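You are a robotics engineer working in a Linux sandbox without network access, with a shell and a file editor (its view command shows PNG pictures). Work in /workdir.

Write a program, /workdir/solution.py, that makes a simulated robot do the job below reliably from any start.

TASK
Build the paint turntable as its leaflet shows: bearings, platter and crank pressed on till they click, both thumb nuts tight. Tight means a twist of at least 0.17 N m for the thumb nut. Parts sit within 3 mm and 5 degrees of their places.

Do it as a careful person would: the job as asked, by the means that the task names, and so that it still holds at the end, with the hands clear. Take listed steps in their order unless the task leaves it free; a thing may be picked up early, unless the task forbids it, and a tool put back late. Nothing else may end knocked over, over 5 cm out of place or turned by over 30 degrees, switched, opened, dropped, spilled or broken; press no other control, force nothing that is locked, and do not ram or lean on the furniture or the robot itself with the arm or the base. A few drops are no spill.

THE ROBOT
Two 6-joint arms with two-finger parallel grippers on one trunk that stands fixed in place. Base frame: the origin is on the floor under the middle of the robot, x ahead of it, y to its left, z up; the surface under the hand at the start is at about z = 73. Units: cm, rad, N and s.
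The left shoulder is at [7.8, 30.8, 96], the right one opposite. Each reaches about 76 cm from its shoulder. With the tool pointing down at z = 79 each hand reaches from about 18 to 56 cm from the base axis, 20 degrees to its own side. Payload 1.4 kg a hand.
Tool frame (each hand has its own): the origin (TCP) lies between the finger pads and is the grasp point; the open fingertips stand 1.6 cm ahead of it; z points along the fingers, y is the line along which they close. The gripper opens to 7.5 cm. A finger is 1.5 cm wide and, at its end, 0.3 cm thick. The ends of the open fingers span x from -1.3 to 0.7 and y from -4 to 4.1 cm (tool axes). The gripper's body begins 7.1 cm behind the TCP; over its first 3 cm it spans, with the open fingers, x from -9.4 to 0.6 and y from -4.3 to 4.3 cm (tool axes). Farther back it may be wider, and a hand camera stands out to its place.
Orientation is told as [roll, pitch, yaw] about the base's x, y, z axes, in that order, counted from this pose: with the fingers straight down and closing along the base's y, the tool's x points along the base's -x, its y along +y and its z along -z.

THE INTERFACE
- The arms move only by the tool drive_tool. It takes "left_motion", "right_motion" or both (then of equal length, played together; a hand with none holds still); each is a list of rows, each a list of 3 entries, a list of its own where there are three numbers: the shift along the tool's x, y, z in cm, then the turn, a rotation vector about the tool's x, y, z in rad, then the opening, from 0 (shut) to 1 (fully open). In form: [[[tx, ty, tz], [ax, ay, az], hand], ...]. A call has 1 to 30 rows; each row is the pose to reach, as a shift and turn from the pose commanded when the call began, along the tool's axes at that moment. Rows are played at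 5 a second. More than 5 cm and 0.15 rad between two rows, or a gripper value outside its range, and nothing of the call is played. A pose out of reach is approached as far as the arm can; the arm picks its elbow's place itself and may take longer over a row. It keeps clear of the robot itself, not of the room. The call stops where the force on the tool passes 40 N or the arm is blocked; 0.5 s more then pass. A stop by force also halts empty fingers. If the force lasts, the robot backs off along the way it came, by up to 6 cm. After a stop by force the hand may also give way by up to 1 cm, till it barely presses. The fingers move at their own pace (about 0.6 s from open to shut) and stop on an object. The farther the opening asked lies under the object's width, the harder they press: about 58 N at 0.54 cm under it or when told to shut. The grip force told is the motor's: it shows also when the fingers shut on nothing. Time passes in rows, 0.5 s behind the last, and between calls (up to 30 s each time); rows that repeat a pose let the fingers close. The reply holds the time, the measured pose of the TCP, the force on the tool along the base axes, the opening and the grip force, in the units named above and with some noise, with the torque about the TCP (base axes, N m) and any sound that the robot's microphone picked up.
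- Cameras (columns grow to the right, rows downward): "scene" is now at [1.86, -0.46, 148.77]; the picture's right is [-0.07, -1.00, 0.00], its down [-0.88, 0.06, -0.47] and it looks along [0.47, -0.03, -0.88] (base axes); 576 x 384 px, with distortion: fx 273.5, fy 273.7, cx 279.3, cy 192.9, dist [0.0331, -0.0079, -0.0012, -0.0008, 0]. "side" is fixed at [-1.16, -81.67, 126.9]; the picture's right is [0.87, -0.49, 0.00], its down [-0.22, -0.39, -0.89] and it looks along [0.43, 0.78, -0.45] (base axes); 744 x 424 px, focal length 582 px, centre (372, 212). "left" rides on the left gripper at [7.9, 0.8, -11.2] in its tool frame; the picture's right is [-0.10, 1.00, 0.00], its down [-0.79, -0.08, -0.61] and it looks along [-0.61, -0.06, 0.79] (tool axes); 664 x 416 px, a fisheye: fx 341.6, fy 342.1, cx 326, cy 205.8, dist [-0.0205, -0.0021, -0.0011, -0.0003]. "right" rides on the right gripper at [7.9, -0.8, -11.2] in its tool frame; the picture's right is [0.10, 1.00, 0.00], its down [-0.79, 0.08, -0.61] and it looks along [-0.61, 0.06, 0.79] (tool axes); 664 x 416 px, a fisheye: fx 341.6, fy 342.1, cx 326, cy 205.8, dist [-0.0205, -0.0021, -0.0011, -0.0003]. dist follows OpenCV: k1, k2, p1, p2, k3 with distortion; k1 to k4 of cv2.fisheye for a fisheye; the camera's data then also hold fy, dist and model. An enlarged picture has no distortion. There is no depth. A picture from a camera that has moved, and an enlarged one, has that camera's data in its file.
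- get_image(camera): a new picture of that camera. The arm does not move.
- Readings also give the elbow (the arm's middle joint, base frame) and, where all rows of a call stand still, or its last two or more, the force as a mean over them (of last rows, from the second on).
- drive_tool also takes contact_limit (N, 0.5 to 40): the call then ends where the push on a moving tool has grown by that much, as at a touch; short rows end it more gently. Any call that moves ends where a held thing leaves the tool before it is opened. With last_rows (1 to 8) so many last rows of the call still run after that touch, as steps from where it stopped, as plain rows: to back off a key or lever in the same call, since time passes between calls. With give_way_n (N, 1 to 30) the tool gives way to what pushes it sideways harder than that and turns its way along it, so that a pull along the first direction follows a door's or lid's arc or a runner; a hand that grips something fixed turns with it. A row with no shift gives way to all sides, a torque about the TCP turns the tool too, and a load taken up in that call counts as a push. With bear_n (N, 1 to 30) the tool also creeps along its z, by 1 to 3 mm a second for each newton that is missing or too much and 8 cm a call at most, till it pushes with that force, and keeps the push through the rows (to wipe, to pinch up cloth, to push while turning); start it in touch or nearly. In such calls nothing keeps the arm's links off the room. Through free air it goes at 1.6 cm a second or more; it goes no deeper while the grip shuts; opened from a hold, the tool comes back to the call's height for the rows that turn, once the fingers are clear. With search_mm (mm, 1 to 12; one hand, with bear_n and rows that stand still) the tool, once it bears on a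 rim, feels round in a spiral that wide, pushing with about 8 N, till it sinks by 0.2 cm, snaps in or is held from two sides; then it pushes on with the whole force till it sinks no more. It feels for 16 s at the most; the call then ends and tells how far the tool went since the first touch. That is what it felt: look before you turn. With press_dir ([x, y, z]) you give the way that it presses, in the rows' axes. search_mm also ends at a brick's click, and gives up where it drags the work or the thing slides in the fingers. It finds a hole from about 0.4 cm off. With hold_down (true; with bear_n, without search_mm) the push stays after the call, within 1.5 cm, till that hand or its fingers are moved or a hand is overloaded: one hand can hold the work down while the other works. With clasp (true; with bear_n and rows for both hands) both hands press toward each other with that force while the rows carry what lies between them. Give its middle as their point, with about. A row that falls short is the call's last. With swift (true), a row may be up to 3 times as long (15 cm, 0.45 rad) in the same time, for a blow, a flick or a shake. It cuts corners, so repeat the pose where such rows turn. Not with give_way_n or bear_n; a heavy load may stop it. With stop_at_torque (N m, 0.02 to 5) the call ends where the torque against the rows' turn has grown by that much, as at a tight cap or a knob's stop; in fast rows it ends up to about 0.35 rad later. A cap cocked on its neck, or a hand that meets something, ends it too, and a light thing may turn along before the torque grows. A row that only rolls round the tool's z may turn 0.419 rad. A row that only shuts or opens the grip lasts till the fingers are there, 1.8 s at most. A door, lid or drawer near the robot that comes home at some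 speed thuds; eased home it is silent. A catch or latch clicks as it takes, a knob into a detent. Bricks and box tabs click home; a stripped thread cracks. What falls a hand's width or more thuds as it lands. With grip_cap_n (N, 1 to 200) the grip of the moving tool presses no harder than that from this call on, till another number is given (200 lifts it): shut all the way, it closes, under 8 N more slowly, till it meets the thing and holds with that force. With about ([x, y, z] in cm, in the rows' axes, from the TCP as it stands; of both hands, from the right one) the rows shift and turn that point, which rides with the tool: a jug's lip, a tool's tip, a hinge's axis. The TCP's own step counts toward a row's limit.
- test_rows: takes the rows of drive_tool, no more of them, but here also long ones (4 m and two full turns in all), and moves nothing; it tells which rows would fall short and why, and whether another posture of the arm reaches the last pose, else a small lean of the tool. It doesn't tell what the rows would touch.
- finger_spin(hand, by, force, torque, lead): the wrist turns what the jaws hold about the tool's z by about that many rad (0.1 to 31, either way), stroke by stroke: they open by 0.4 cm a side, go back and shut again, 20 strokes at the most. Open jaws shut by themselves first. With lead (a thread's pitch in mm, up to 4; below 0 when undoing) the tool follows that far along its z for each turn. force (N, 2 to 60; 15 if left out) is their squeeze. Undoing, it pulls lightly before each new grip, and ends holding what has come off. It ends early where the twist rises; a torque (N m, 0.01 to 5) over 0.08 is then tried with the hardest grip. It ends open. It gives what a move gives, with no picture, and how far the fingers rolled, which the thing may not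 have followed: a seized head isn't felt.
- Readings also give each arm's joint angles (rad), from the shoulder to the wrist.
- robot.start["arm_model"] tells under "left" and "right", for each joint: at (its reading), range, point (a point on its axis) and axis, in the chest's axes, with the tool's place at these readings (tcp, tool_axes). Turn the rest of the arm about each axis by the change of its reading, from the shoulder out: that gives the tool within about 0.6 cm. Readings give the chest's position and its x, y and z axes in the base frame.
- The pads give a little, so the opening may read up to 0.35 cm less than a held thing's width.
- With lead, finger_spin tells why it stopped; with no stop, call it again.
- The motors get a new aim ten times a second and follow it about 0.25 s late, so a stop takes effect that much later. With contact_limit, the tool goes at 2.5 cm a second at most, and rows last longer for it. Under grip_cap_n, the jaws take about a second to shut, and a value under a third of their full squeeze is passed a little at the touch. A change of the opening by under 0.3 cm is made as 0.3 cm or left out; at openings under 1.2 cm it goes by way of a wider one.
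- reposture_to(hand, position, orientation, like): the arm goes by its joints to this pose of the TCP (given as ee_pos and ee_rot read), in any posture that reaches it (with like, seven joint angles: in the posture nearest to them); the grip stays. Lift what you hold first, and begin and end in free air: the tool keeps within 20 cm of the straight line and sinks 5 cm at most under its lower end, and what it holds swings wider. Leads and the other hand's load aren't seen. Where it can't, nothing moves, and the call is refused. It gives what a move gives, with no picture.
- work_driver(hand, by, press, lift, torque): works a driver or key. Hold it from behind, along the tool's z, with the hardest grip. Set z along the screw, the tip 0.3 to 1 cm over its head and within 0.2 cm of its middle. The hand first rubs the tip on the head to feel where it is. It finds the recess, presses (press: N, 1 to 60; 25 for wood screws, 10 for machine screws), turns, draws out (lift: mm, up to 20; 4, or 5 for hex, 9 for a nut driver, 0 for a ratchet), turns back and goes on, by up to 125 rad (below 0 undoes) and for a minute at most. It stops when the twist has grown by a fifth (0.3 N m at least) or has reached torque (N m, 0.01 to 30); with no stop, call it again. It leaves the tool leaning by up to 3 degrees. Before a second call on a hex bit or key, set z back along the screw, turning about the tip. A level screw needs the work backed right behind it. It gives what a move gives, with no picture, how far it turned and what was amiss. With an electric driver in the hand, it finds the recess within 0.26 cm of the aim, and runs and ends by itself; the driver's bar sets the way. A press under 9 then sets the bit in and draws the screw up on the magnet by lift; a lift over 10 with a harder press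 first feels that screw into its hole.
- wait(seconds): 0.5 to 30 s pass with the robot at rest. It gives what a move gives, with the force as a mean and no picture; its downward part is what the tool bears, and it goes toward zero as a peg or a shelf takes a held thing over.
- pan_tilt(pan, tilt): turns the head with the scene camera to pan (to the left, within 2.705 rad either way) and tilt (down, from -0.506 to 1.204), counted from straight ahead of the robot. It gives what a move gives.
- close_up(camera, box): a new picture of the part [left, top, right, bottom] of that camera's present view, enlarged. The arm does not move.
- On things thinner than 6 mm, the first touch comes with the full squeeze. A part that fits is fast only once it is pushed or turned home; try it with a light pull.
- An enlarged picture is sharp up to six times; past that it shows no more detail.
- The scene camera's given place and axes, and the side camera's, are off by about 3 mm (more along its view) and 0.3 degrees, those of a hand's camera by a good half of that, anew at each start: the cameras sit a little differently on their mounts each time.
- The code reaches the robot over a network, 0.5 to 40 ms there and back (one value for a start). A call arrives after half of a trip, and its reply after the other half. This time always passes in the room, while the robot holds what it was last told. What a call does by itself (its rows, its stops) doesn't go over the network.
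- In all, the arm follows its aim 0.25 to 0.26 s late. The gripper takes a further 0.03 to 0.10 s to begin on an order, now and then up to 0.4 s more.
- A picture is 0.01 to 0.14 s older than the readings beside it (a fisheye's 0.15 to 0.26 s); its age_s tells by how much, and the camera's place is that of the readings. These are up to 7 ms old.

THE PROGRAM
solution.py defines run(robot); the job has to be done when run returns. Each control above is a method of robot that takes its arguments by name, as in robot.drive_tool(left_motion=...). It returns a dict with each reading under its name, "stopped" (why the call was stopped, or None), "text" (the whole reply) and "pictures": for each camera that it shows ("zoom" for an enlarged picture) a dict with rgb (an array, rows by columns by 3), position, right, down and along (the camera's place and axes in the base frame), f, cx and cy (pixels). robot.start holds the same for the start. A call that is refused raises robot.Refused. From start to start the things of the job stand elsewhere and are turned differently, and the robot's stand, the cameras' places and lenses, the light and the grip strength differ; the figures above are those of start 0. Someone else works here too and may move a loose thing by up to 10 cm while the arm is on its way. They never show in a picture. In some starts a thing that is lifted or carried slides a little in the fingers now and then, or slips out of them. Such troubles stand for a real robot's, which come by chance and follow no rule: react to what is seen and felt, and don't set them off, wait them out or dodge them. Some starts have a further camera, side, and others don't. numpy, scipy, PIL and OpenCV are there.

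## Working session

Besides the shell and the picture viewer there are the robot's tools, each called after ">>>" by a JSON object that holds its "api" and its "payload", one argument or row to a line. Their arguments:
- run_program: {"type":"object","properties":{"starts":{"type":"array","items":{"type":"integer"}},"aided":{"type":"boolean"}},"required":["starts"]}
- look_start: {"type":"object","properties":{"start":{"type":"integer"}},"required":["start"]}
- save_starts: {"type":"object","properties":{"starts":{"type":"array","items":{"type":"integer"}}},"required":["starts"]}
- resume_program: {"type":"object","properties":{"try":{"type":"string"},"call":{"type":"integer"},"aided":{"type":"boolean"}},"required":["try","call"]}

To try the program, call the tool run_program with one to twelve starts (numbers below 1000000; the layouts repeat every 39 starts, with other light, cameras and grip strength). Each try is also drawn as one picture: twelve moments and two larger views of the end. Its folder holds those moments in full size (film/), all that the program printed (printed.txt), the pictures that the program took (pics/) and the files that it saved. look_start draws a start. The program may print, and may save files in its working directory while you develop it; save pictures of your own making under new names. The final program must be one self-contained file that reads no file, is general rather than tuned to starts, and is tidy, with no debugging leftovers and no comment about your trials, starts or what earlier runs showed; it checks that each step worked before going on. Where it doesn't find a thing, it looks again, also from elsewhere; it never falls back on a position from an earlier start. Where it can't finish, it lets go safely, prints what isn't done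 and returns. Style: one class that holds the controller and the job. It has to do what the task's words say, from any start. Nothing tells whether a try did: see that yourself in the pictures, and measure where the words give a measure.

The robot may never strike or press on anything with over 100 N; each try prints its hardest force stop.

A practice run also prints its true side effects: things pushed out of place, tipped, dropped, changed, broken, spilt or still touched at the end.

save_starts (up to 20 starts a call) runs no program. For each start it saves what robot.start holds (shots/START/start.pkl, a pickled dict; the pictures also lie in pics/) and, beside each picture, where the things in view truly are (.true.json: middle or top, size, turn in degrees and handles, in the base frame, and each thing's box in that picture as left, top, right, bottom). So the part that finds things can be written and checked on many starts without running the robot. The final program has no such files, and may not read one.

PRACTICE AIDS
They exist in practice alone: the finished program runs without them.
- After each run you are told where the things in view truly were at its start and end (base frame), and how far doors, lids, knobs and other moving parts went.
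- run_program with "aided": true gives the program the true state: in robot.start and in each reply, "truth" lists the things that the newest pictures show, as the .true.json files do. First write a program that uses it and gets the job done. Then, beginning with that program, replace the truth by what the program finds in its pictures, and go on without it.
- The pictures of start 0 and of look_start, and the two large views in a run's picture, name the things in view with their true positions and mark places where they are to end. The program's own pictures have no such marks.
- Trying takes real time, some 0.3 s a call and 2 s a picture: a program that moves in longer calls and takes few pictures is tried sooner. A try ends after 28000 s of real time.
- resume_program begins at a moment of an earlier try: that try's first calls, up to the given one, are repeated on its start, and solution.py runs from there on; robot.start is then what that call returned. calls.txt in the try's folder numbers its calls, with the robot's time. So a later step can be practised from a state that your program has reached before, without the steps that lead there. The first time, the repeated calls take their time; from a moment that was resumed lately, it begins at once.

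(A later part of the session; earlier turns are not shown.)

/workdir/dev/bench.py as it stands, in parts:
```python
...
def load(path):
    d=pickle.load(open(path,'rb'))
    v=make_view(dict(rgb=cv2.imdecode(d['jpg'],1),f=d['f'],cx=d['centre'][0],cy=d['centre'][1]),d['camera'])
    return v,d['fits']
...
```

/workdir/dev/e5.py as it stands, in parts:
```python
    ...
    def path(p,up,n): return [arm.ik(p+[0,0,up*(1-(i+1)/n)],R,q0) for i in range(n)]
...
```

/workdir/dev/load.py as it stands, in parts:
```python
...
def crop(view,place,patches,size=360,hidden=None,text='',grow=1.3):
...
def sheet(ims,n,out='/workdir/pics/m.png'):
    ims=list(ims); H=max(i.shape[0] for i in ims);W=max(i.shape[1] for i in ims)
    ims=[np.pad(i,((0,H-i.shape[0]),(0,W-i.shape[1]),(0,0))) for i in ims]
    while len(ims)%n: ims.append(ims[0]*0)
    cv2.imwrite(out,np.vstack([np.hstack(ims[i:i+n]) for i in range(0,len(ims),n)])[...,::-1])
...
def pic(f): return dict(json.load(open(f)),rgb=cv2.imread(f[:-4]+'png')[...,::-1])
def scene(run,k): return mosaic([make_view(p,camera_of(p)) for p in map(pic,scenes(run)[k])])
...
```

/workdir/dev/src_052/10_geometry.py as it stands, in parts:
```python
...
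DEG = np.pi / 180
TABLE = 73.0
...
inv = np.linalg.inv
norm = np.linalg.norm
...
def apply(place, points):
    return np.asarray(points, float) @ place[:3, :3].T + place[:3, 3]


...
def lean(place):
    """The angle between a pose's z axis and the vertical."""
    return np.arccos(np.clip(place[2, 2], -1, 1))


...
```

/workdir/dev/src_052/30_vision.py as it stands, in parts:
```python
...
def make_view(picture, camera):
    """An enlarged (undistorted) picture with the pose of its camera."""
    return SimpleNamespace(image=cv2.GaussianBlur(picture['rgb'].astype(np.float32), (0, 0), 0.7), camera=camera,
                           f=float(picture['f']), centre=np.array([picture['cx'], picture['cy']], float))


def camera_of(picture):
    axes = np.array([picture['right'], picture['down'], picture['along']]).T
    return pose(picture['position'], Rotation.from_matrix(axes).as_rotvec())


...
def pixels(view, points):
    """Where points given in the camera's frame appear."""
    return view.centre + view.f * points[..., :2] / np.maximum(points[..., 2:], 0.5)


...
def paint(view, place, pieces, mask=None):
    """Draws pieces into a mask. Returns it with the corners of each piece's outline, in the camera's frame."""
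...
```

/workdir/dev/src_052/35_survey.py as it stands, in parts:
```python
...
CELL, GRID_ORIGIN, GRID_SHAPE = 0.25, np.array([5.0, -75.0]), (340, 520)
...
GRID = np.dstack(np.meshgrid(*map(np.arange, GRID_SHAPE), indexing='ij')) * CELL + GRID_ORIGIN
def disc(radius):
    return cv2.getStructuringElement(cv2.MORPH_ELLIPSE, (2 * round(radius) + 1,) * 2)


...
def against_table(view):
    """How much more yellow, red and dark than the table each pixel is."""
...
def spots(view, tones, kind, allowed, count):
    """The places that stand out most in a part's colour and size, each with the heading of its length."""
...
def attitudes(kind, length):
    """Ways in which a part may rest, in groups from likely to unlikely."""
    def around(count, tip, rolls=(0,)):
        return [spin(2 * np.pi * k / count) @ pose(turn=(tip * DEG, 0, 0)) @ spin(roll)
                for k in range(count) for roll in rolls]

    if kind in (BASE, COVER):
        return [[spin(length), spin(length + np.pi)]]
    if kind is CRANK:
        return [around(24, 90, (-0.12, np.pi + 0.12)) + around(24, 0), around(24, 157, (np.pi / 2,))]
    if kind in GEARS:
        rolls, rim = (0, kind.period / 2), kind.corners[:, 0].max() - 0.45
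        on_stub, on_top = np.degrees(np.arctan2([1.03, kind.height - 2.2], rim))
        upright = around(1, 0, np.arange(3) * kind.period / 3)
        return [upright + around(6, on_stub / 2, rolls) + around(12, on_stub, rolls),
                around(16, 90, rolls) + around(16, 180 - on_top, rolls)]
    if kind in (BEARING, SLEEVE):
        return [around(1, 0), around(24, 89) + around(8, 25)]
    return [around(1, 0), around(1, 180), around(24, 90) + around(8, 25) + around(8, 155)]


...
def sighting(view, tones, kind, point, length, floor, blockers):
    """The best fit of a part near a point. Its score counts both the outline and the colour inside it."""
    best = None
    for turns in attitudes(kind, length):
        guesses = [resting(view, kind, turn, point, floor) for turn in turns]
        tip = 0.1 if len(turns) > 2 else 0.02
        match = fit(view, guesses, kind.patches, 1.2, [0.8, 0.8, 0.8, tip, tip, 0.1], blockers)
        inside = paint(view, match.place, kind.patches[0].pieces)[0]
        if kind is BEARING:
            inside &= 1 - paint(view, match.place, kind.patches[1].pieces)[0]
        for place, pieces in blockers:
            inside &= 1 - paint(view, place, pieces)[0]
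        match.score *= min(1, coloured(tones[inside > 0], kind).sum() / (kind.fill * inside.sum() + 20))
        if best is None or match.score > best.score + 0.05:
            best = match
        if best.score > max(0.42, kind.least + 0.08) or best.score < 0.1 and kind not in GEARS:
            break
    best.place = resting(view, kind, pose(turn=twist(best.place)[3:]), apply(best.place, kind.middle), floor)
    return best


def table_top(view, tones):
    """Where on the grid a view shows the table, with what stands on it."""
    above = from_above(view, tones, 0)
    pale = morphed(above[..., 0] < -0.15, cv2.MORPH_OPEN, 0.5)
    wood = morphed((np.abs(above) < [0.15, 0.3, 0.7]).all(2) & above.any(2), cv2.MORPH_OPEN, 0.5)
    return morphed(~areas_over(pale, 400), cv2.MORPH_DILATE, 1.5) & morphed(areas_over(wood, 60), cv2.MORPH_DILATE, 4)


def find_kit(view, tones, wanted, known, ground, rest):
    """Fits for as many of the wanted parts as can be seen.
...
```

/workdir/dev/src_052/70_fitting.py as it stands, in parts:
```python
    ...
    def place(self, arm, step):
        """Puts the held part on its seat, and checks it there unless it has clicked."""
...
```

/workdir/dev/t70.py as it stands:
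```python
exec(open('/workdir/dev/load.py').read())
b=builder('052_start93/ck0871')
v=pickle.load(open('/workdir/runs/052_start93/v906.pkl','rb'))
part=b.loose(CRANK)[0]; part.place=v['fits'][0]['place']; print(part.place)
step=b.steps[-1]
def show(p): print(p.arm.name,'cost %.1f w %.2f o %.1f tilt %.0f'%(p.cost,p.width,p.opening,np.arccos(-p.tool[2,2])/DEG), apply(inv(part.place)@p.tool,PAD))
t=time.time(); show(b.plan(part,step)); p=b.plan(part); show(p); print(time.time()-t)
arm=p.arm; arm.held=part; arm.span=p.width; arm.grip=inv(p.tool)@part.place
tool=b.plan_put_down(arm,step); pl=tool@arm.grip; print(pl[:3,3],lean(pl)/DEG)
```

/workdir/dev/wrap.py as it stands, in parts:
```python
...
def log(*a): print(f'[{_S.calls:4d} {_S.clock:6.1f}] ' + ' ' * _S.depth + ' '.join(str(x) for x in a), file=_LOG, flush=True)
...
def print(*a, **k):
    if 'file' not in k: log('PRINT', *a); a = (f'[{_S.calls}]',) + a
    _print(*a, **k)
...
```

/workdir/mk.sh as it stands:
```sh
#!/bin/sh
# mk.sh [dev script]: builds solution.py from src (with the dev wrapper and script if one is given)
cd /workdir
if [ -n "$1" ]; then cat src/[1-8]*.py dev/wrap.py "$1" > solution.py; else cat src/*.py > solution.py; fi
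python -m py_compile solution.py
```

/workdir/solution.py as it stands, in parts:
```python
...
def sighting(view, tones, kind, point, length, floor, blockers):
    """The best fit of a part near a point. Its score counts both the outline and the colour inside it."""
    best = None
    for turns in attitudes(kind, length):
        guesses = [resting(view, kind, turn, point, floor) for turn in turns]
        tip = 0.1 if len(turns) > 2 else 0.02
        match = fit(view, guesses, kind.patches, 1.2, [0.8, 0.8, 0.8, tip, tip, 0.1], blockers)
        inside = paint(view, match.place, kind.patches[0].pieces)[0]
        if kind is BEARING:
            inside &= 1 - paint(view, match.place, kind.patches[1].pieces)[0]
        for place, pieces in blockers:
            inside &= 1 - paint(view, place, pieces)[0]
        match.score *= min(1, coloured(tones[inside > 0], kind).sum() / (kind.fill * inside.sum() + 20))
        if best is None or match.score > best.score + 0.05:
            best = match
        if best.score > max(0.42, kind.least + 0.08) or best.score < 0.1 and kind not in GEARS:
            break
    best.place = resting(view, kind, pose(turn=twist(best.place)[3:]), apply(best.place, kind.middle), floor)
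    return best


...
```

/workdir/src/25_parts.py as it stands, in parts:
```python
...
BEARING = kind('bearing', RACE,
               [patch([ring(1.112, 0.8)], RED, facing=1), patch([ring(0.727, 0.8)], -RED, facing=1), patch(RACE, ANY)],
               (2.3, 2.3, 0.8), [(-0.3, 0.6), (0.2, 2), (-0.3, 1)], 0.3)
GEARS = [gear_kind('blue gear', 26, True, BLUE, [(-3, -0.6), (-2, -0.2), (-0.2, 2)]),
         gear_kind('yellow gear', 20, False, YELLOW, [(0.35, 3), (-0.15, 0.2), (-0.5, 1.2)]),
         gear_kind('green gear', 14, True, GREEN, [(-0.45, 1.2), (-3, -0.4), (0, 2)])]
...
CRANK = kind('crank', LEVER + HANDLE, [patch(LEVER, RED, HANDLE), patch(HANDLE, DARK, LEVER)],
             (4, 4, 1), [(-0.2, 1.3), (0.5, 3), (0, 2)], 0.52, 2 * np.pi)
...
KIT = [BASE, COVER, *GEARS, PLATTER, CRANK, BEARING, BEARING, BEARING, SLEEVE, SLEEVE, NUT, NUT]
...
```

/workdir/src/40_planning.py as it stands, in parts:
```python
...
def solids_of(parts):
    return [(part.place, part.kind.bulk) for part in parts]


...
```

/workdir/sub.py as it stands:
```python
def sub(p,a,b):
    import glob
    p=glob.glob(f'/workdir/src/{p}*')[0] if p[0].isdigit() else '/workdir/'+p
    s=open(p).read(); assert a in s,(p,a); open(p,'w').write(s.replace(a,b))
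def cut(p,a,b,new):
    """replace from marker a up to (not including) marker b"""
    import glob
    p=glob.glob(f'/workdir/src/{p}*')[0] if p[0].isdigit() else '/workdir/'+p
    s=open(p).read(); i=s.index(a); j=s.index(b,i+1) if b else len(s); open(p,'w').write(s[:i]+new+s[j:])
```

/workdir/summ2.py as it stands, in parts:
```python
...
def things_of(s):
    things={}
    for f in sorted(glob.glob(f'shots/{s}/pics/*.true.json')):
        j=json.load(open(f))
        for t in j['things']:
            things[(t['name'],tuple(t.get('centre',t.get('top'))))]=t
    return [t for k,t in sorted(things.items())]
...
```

View /workdir/pics/m.png

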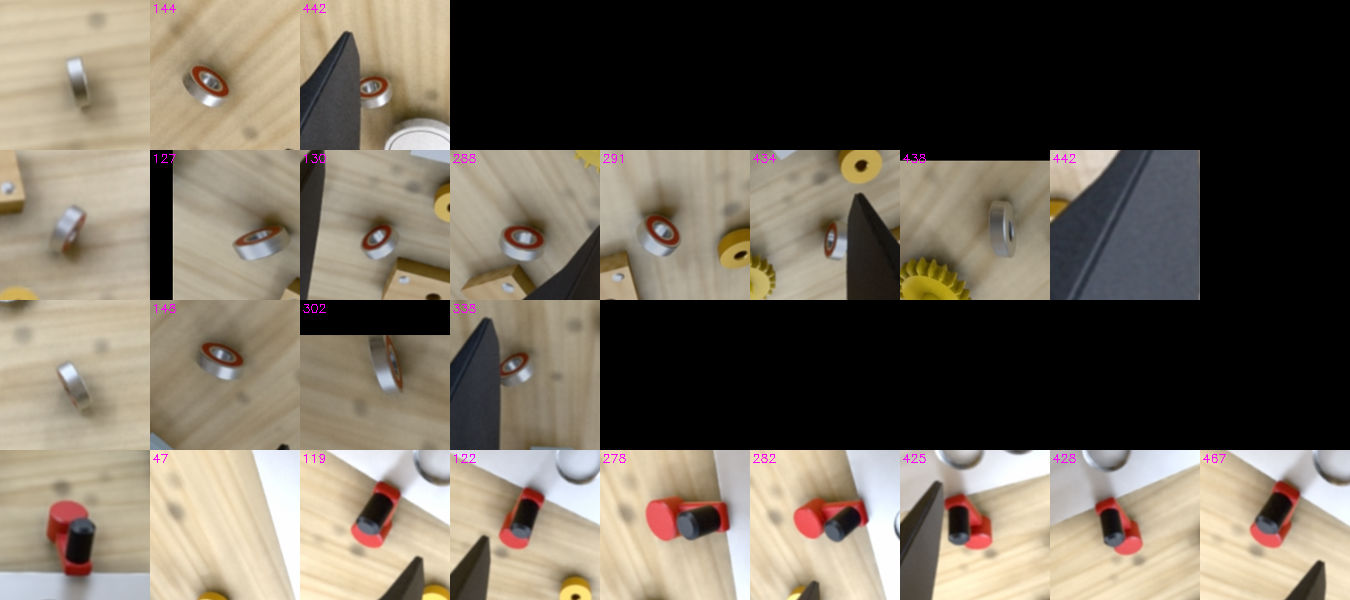

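```bash
cd /workdir && cat > dev/t73.py <<'EOF'
exec(open('/workdir/dev/load.py').read())
cases=[('054_start8',(29.9,2.4,74.3),BEARING,[144]),('054_start12',(47.9,-20.8,74.3),BEARING,['h',127,130,288,291]),('054_start14',(30.0,3.5,74.3),BEARING,[148]),('054_start6',(40.3,-24.3,74.5),CRANK,['h',119,122,278,282,425,428])]
_fit=fit; ims=[]
def fit(*a,**k):
    m=_fit(*a,**k); raw.append((round(m.score,2),round(lean(m.place)/DEG))); return m
for run,p,kind,ns in cases:
    p=np.array(p)
    for n in ns:
        if n=='h': v=scene(run,4)
        else:
            pc=pic(f'/workdir/runs/{run}/pics/{n:03d}_zoom.json'); v=make_view(pc,camera_of(pc))
        tones=against_table(v); allowed=norm(GRID-p[:2],axis=2)<5
        sp=spots(v,tones,kind,allowed,1); raw=[]
        if not sp:
            u=pixels(v,apply(inv(v.camera),p)).astype(int); t=tones[u[1]-40:u[1]+40,u[0]-40:u[0]+40].reshape(-1,3); t=t[t[:,1]>.3]
            print(run,n,'no spot',len(t),np.percentile(t,[10,50,90],axis=0).T.round(2).tolist() if len(t) else ''); continue
        m=sighting(v,tones,kind,*sp[0],TABLE,[]); print(run,n,'spot',sp[0][0],'raw',raw,'final %.2f lean %.0f'%(m.score,lean(m.place)/DEG))
        ims.append(crop(v,m.place,kind.patches,170,text='%s %.2f'%(n,m.score),grow=1.5))
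sheet(ims,7)
EOF
python dev/t73.py; sed -n 1,30p src/30_vision.py | grep -n "def patch" -A8; grep -n "def patch" -A10 src/20_shapes.py
```

```text
054_start8 144 spot [29.75  1.   73.8 ] raw [(0.22, 0)] final 0.04 lean 0
054_start12 h no spot 24 [[0.23, 0.56, 0.73], [0.31, 0.37, 0.48], [0.5, 0.84, 0.94]]
054_start12 127 spot [ 48.  -19.5  73.8] raw [(0.1, 0)] final 0.01 lean 0
054_start12 130 spot [ 49.75 -20.25  73.8 ] raw [(0.2, 0)] final 0.08 lean 0
054_start12 288 spot [ 48.75 -20.    73.8 ] raw [(0.29, 1), (0.55, 92)] final 0.20 lean 92
054_start12 291 spot [ 48.5 -20.   73.8] raw [(0.15, 0)] final 0.03 lean 0
054_start14 148 no spot 430 [[0.44, 0.74, 1.07], [0.36, 0.63, 0.94], [-0.16, 0.11, 0.27]]
054_start6 h spot [ 39.75 -24.25  74.  ] raw [(0.37, 3), (0.42, 157)] final 0.28 lean 3
054_start6 119 spot [ 40.  -24.5  74. ] raw [(0.46, 5), (0.4, 159)] final 0.28 lean 5
054_start6 122 spot [ 40.25 -24.5   74.  ] raw [(0.4, 3), (0.39, 157)] final 0.25 lean 3
054_start6 278 spot [ 40.75 -25.5   74.  ] raw [(0.44, 3), (0.28, 152)] final 0.39 lean 3
054_start6 282 spot [ 40.   -24.25  74.  ] raw [(0.47, 8), (0.39, 156)] final 0.47 lean 8
054_start6 425 spot [ 40.25 -24.75  74.  ] raw [(0.36, 8), (0.34, 160)] final 0.32 lean 8
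054_start6 428 spot [ 40.5  -24.75  74.  ] raw [(0.4, 6), (0.37, 159)] final 0.31 lean 6
31:def patch(pieces, tone, behind=(), within=(), facing=0):
32-    """An area of one colour: its pieces, the tone that is higher inside than outside, pieces that may hide it,
33-    openings through which alone it is seen, and 1 or -1 if it is seen only from above or only from below."""
34-    return SimpleNamespace(pieces=pieces, tone=tone, behind=list(behind), within=list(within), facing=facing)
35-
36-
37-BLUE, GREEN, YELLOW = np.array([-1, 0, 1.0]), np.array([-0.5, 1, -0.5]), np.array([0.5, 0.5, -1])
38-RED, DARK, PALE, ANY = np.array([1, -1.0, 0]), np.full(3, -0.25), np.array([-0.9, 0.1, 1.1]), np.zeros(3)
39-
40-FINGER = [np.array([[x, y, z] for x, ys, z in corners for y in ys]) for corners in (
41-    [(0.62, (0, 0.28), 1.6), (-0.52, (0, 0.28), 1.6), (0.63, (0, 0.77), -1.13), (-2.96, (0.07, 0.55), -1.13)],
```

View /workdir/pics/m.png

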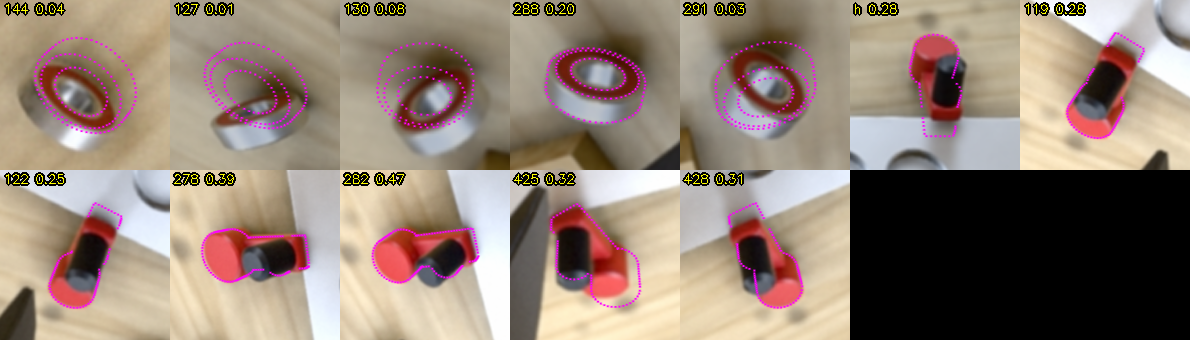

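```bash
cd /workdir && cp -r src dev/src_054 && cat dev/t64.py && cat > _e.py <<'EOF'
from sub import *
sub('35', '''        return [around(24, 90, (-0.12, np.pi + 0.12)) + around(24, 0), around(24, 157, (np.pi / 2,))]
''', '''        return [around(24, 90, (-0.12, np.pi + 0.12)) + around(24, 0),
                around(24, 157, (np.pi / 2,)) + around(24, 24, (np.pi / 2, -np.pi / 2))]
''')
sub('35', "best.score < 0.1 and kind not in GEARS:", "best.score < 0.1 and kind not in [*GEARS, BEARING]:")
sub('25', "(2.3, 2.3, 0.8), [(-0.3, 0.6), (0.2, 2), (-0.3, 1)], 0.3)", "(2.3, 2.3, 0.8), [(-0.3, 0.9), (0.2, 2), (-0.3, 1.3)], 0.3)")
EOF
python _e.py; python dev/t73.py
```

```text
# survey over all recorded first scenes: what is wrong or missing, and the lowest true scores
exec(open('/workdir/dev/load.py').read())
NAME={'base':'turntable base','cover':'clear cover','bearing':'ball bearing','sleeve':'spacer sleeve','platter':'white platter','crank':'red crank'}
runs=[os.path.basename(r) for r in sorted(glob.glob('/workdir/runs/04[0-5]_start*')+glob.glob('/workdir/runs/05[1-9]_start*')) if '109' not in r][int(sys.argv[1])::2]
_s=sighting; log=[]
def sighting(view,tones,kind,*a):
    m=_s(view,tones,kind,*a); log.append(m); return m
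S={}
for run in runs:
    s=int(run.split('start')[1]); v=scene(run,0); tones=against_table(v); T=things_of(s%39); log.clear()
    found=find_kit(v,tones,KIT,[],np.zeros(GRID_SHAPE),1.2); bad=[]; want=list(KIT)
    for m in found:
        k=m.kind; want.remove(k); p=apply(m.place,k.middle); t=min([t for t in T if t['name']==NAME.get(k.name,k.name)],key=lambda t:norm(p[:2]-t['centre'][:2]))
        sc=[x.score for x in log if x.place is m.place][0]
        if norm(p[:2]-t['centre'][:2])>1.5 or abs(lean(m.place)/DEG-t['tilt'])>13: bad.append('%s(%.1f,%d/%d,%.2f)'%(k.name[:3],norm(p[:2]-t['centre'][:2]),lean(m.place)/DEG,t['tilt'],sc))
        else: S.setdefault(k.name,[]).append(sc)
    if bad or want: print(s,s%39,' '.join(bad),'missing',[k.name for k in want],flush=True)
for k in S: print(k,np.percentile(S[k],[0,3,10,50]))
054_start8 144 spot [29.75  1.   73.8 ] raw [(0.22, 0), (0.55, 93)] final 0.40 lean 93
054_start12 h no spot 24 [[0.23, 0.56, 0.73], [0.31, 0.37, 0.48], [0.5, 0.84, 0.94]]
054_start12 127 spot [ 48.   -19.75  73.8 ] raw [(0.1, 0), (0.52, 93)] final 0.46 lean 93
054_start12 130 spot [ 49.5 -20.5  73.8] raw [(0.23, 0), (0.56, 92)] final 0.56 lean 92
054_start12 288 spot [ 48.75 -20.    73.8 ] raw [(0.29, 1), (0.55, 92)] final 0.45 lean 92
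054_start12 291 spot [ 48.75 -20.25  73.8 ] raw [(0.18, 0), (0.55, 93)] final 0.49 lean 93
054_start14 148 spot [29.    4.25 73.8 ] raw [(0.14, 0), (0.51, 88)] final 0.46 lean 88
054_start6 h spot [ 39.75 -24.25  74.  ] raw [(0.37, 3), (0.73, 26)] final 0.63 lean 26
054_start6 119 spot [ 40.  -24.5  74. ] raw [(0.46, 5), (0.66, 24)] final 0.44 lean 24
054_start6 122 spot [ 40.25 -24.5   74.  ] raw [(0.4, 3), (0.66, 24)] final 0.45 lean 24
054_start6 278 spot [ 40.75 -25.5   74.  ] raw [(0.44, 3), (0.65, 22)] final 0.57 lean 22
054_start6 282 spot [ 40.   -24.25  74.  ] raw [(0.47, 8), (0.7, 22)] final 0.70 lean 22
054_start6 425 spot [ 40.25 -24.75  74.  ] raw [(0.36, 8), (0.72, 22)] final 0.71 lean 22
054_start6 428 spot [ 40.5  -24.75  74.  ] raw [(0.4, 6), (0.7, 23)] final 0.61 lean 23
```

View /workdir/pics/m.png

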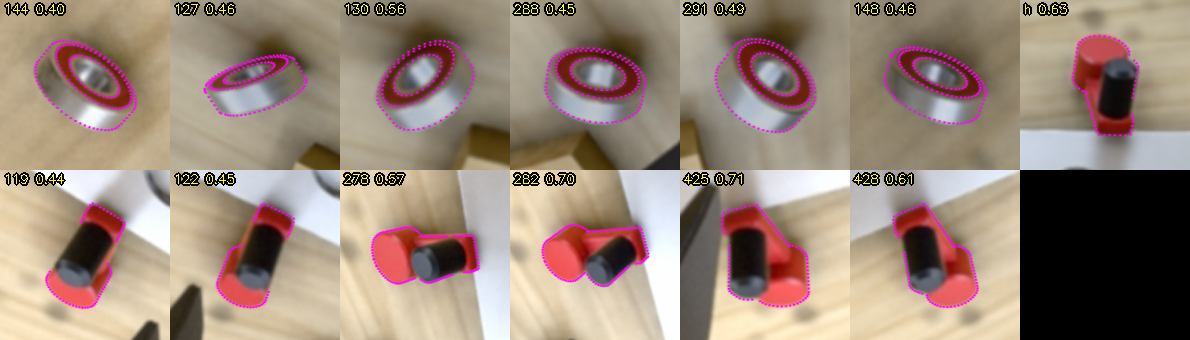

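```bash
cd /workdir && cat > dev/t74.py <<'EOF'
exec(open('/workdir/dev/load.py').read())
cv2.setNumThreads(1)
_s=sighting; log=[]
def sighting(view,tones,kind,*a):
    m=_s(view,tones,kind,*a); m.kind=kind; log.append(m); return m
ims=[]; t0=time.time()
if sys.argv[1]=='0':
    runs=[os.path.basename(r) for r in sorted(glob.glob('/workdir/runs/04[2-5]_start*')+glob.glob('/workdir/runs/05[12]_start*')) if '109' not in r]
    F={'bearing':[],'crank':[]}; TS=[]
    for run in runs:
        if time.time()-t0>480: break
        v=scene(run,0); tones=against_table(v); log.clear()
        found=find_kit(v,tones,KIT[:10],[],np.zeros(GRID_SHAPE),1.2); T=things_of(int(run.split('start')[1])%39)
        for m in found:
            if m.kind is BEARING:
                d=min(norm(m.place[:2,3]-t['centre'][:2]) for t in T if t['name']=='ball bearing'); sc=[x.score for x in log if x.place is m.place][0]; TS.append(sc)
                if d>1.5 or lean(m.place)>.2: print('WRONG',run,d,lean(m.place),sc)
        log.clear(); find_kit(v,tones,[BEARING,CRANK],solids_of(found),np.zeros(GRID_SHAPE),1.2)
        for k in F: F[k].append(max([m.score for m in log if m.kind.name==k]+[0]))
        for m in log:
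            if m.score>m.kind.least-.1: ims.append(crop(v,m.place,m.kind.patches,130,text='%s\n%.2f'%(run[4:],m.score),grow=1.6))
    print(len(F['bearing']),{k:np.sort(F[k])[-6:] for k in F},'true',np.percentile(TS,[0,5,50]))
else:
    fs=[]
    for run in ['054_start8','054_start12','054_start14','054_start6','053_start6','043_start49','045_start99','051_start93']:
        g=[f for f in sorted(glob.glob(f'/workdir/runs/{run}/pics/*zoom.json')) if int(os.path.basename(f).split('_')[0])>60 and (j:=json.load(open(f)))['position'][2]<140 and j['position'][2]>95 and j['f']<450]
        fs+=[(run,f) for f in g[:15]]
    n=0
    for run,f in fs[::1]:
        if time.time()-t0>480: break
        pc=pic(f); v=make_view(pc,camera_of(pc)); tones=against_table(v); n+=1
        kn=find_kit(v,tones,[CRANK],[],np.zeros(GRID_SHAPE),1.2); log.clear()
        allowed=table_top(v,tones)&(np.abs(GRID-[46,-5])<[31,55]).all(2)
        hidden=np.zeros(tones.shape[:2],np.uint8)
        for pl,pcs in solids_of(kn): paint(v,pl,pcs,hidden)
        for p,l in spots(v,tones*(1-cv2.dilate(hidden,disc(2))[...,None]),BEARING,allowed,6):
            m=sighting(v,tones,BEARING,p,l,TABLE,solids_of(kn))
            if m.score>.22 and (lean(m.place)>.2 or m.score<.4): ims.append(crop(v,m.place,m.kind.patches,130,text='%s\n%.2f'%(run[4:],m.score),grow=1.6))
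    print(n,len(fs),len(ims))
if ims: sheet(ims[:50],10,f'/workdir/pics/f{sys.argv[1]}.png')
EOF
rm -f pics/f0.png pics/f1.png; (python dev/t74.py 0 > /tmp/a0 2>&1 & python dev/t74.py 1 > /tmp/a1 2>&1; wait); cat /tmp/a0 /tmp/a1; ls pics/f?.png
```

```text
62 {'bearing': array([0.15, 0.15, 0.16, 0.16, 0.17, 0.18]), 'crank': array([0.47, 0.47, 0.47, 0.47, 0.48, 0.49])} true [0.37 0.49 0.61]
90 90 29
pics/f0.png
pics/f1.png
```

View /workdir/pics/f0.png

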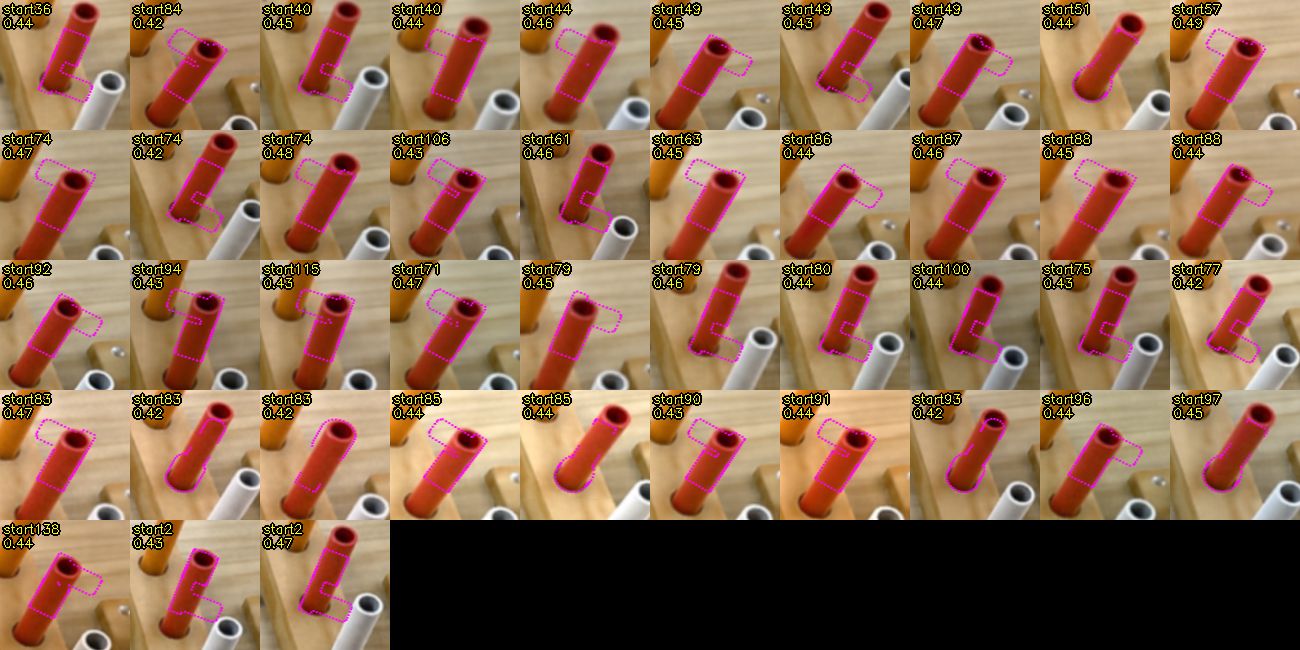

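View /workdir/pics/f1.png

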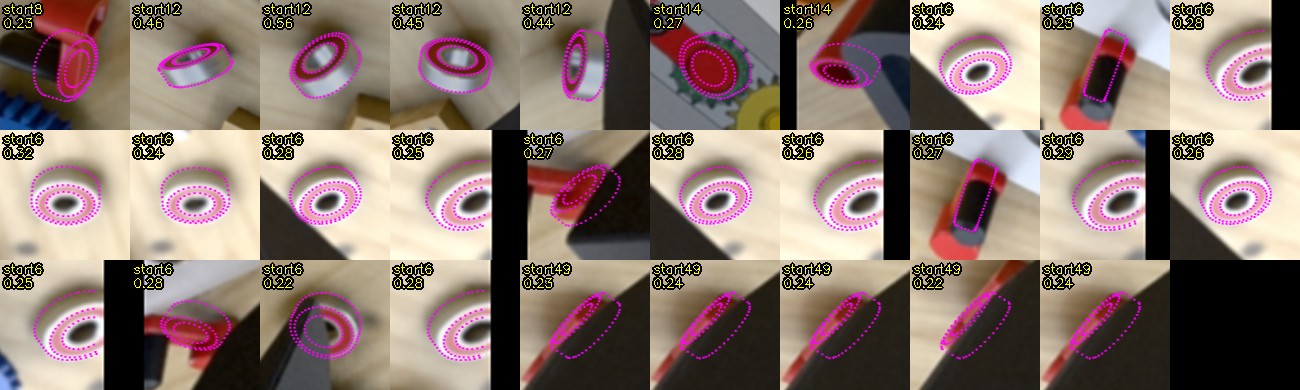

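```bash
cd /workdir && cat > _e.py <<'EOF'
from sub import *
sub('35', '''        if best is None or match.score > best.score + 0.05:
''', '''        if kind is BEARING and lean(match.place) > 1:
            match.score -= 0.05  # the edge of any red thing looks somewhat like a bearing on its rim
        if best is None or match.score > best.score + 0.05:
''')
EOF
python _e.py; python dev/t73.py | cut -c1-20,45-; python dev/t70.py | tail -4; ./mk.sh; awk 'length>120' solution.py | wc -l; grep -n "open(\|pickle\|import " solution.py; python -m pyflakes solution.py 2>&1 | head; cp -r src dev/src_055
```

```text
054_start8 144 spot [(0.22, 0), (0.55, 93)] final 0.35 lean 93
054_start12 h no spo, [0.31, 0.37, 0.48], [0.5, 0.84, 0.94]]
054_start12 127 spotraw [(0.1, 0), (0.52, 93)] final 0.41 lean 93
054_start12 130 spot [(0.23, 0), (0.56, 92)] final 0.51 lean 92
054_start12 288 spotraw [(0.29, 1), (0.55, 92)] final 0.40 lean 92
054_start12 291 spotraw [(0.18, 0), (0.55, 93)] final 0.44 lean 93
054_start14 148 spot [(0.14, 0), (0.51, 88)] final 0.41 lean 88
054_start6 h spot [  [(0.37, 3), (0.73, 26)] final 0.63 lean 26
054_start6 119 spot [(0.46, 5), (0.66, 24)] final 0.44 lean 24
054_start6 122 spot aw [(0.4, 3), (0.66, 24)] final 0.45 lean 24
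054_start6 278 spot aw [(0.44, 3), (0.65, 22)] final 0.57 lean 22
054_start6 282 spot aw [(0.47, 8), (0.7, 22)] final 0.70 lean 22
054_start6 425 spot aw [(0.36, 8), (0.72, 22)] final 0.71 lean 22
054_start6 428 spot aw [(0.4, 6), (0.7, 23)] final 0.61 lean 23
right cost 62.0 w 4.46 o 6.3 tilt 25 [1.23 0.   1.03]
right cost 17.6 w 2.00 o 3.8 tilt 12 [ 0.04 -0.    0.77]
0.47321152687072754
[ 41.23 -22.51  73.01] 0.4058149160858385
0
5:from types import SimpleNamespace
7:import cv2
8:import numpy as np
9:from scipy.optimize import least_squares
10:from scipy.spatial import ConvexHull
11:from scipy.spatial.transform import Rotation
python3.13: No module named pyflakes
```

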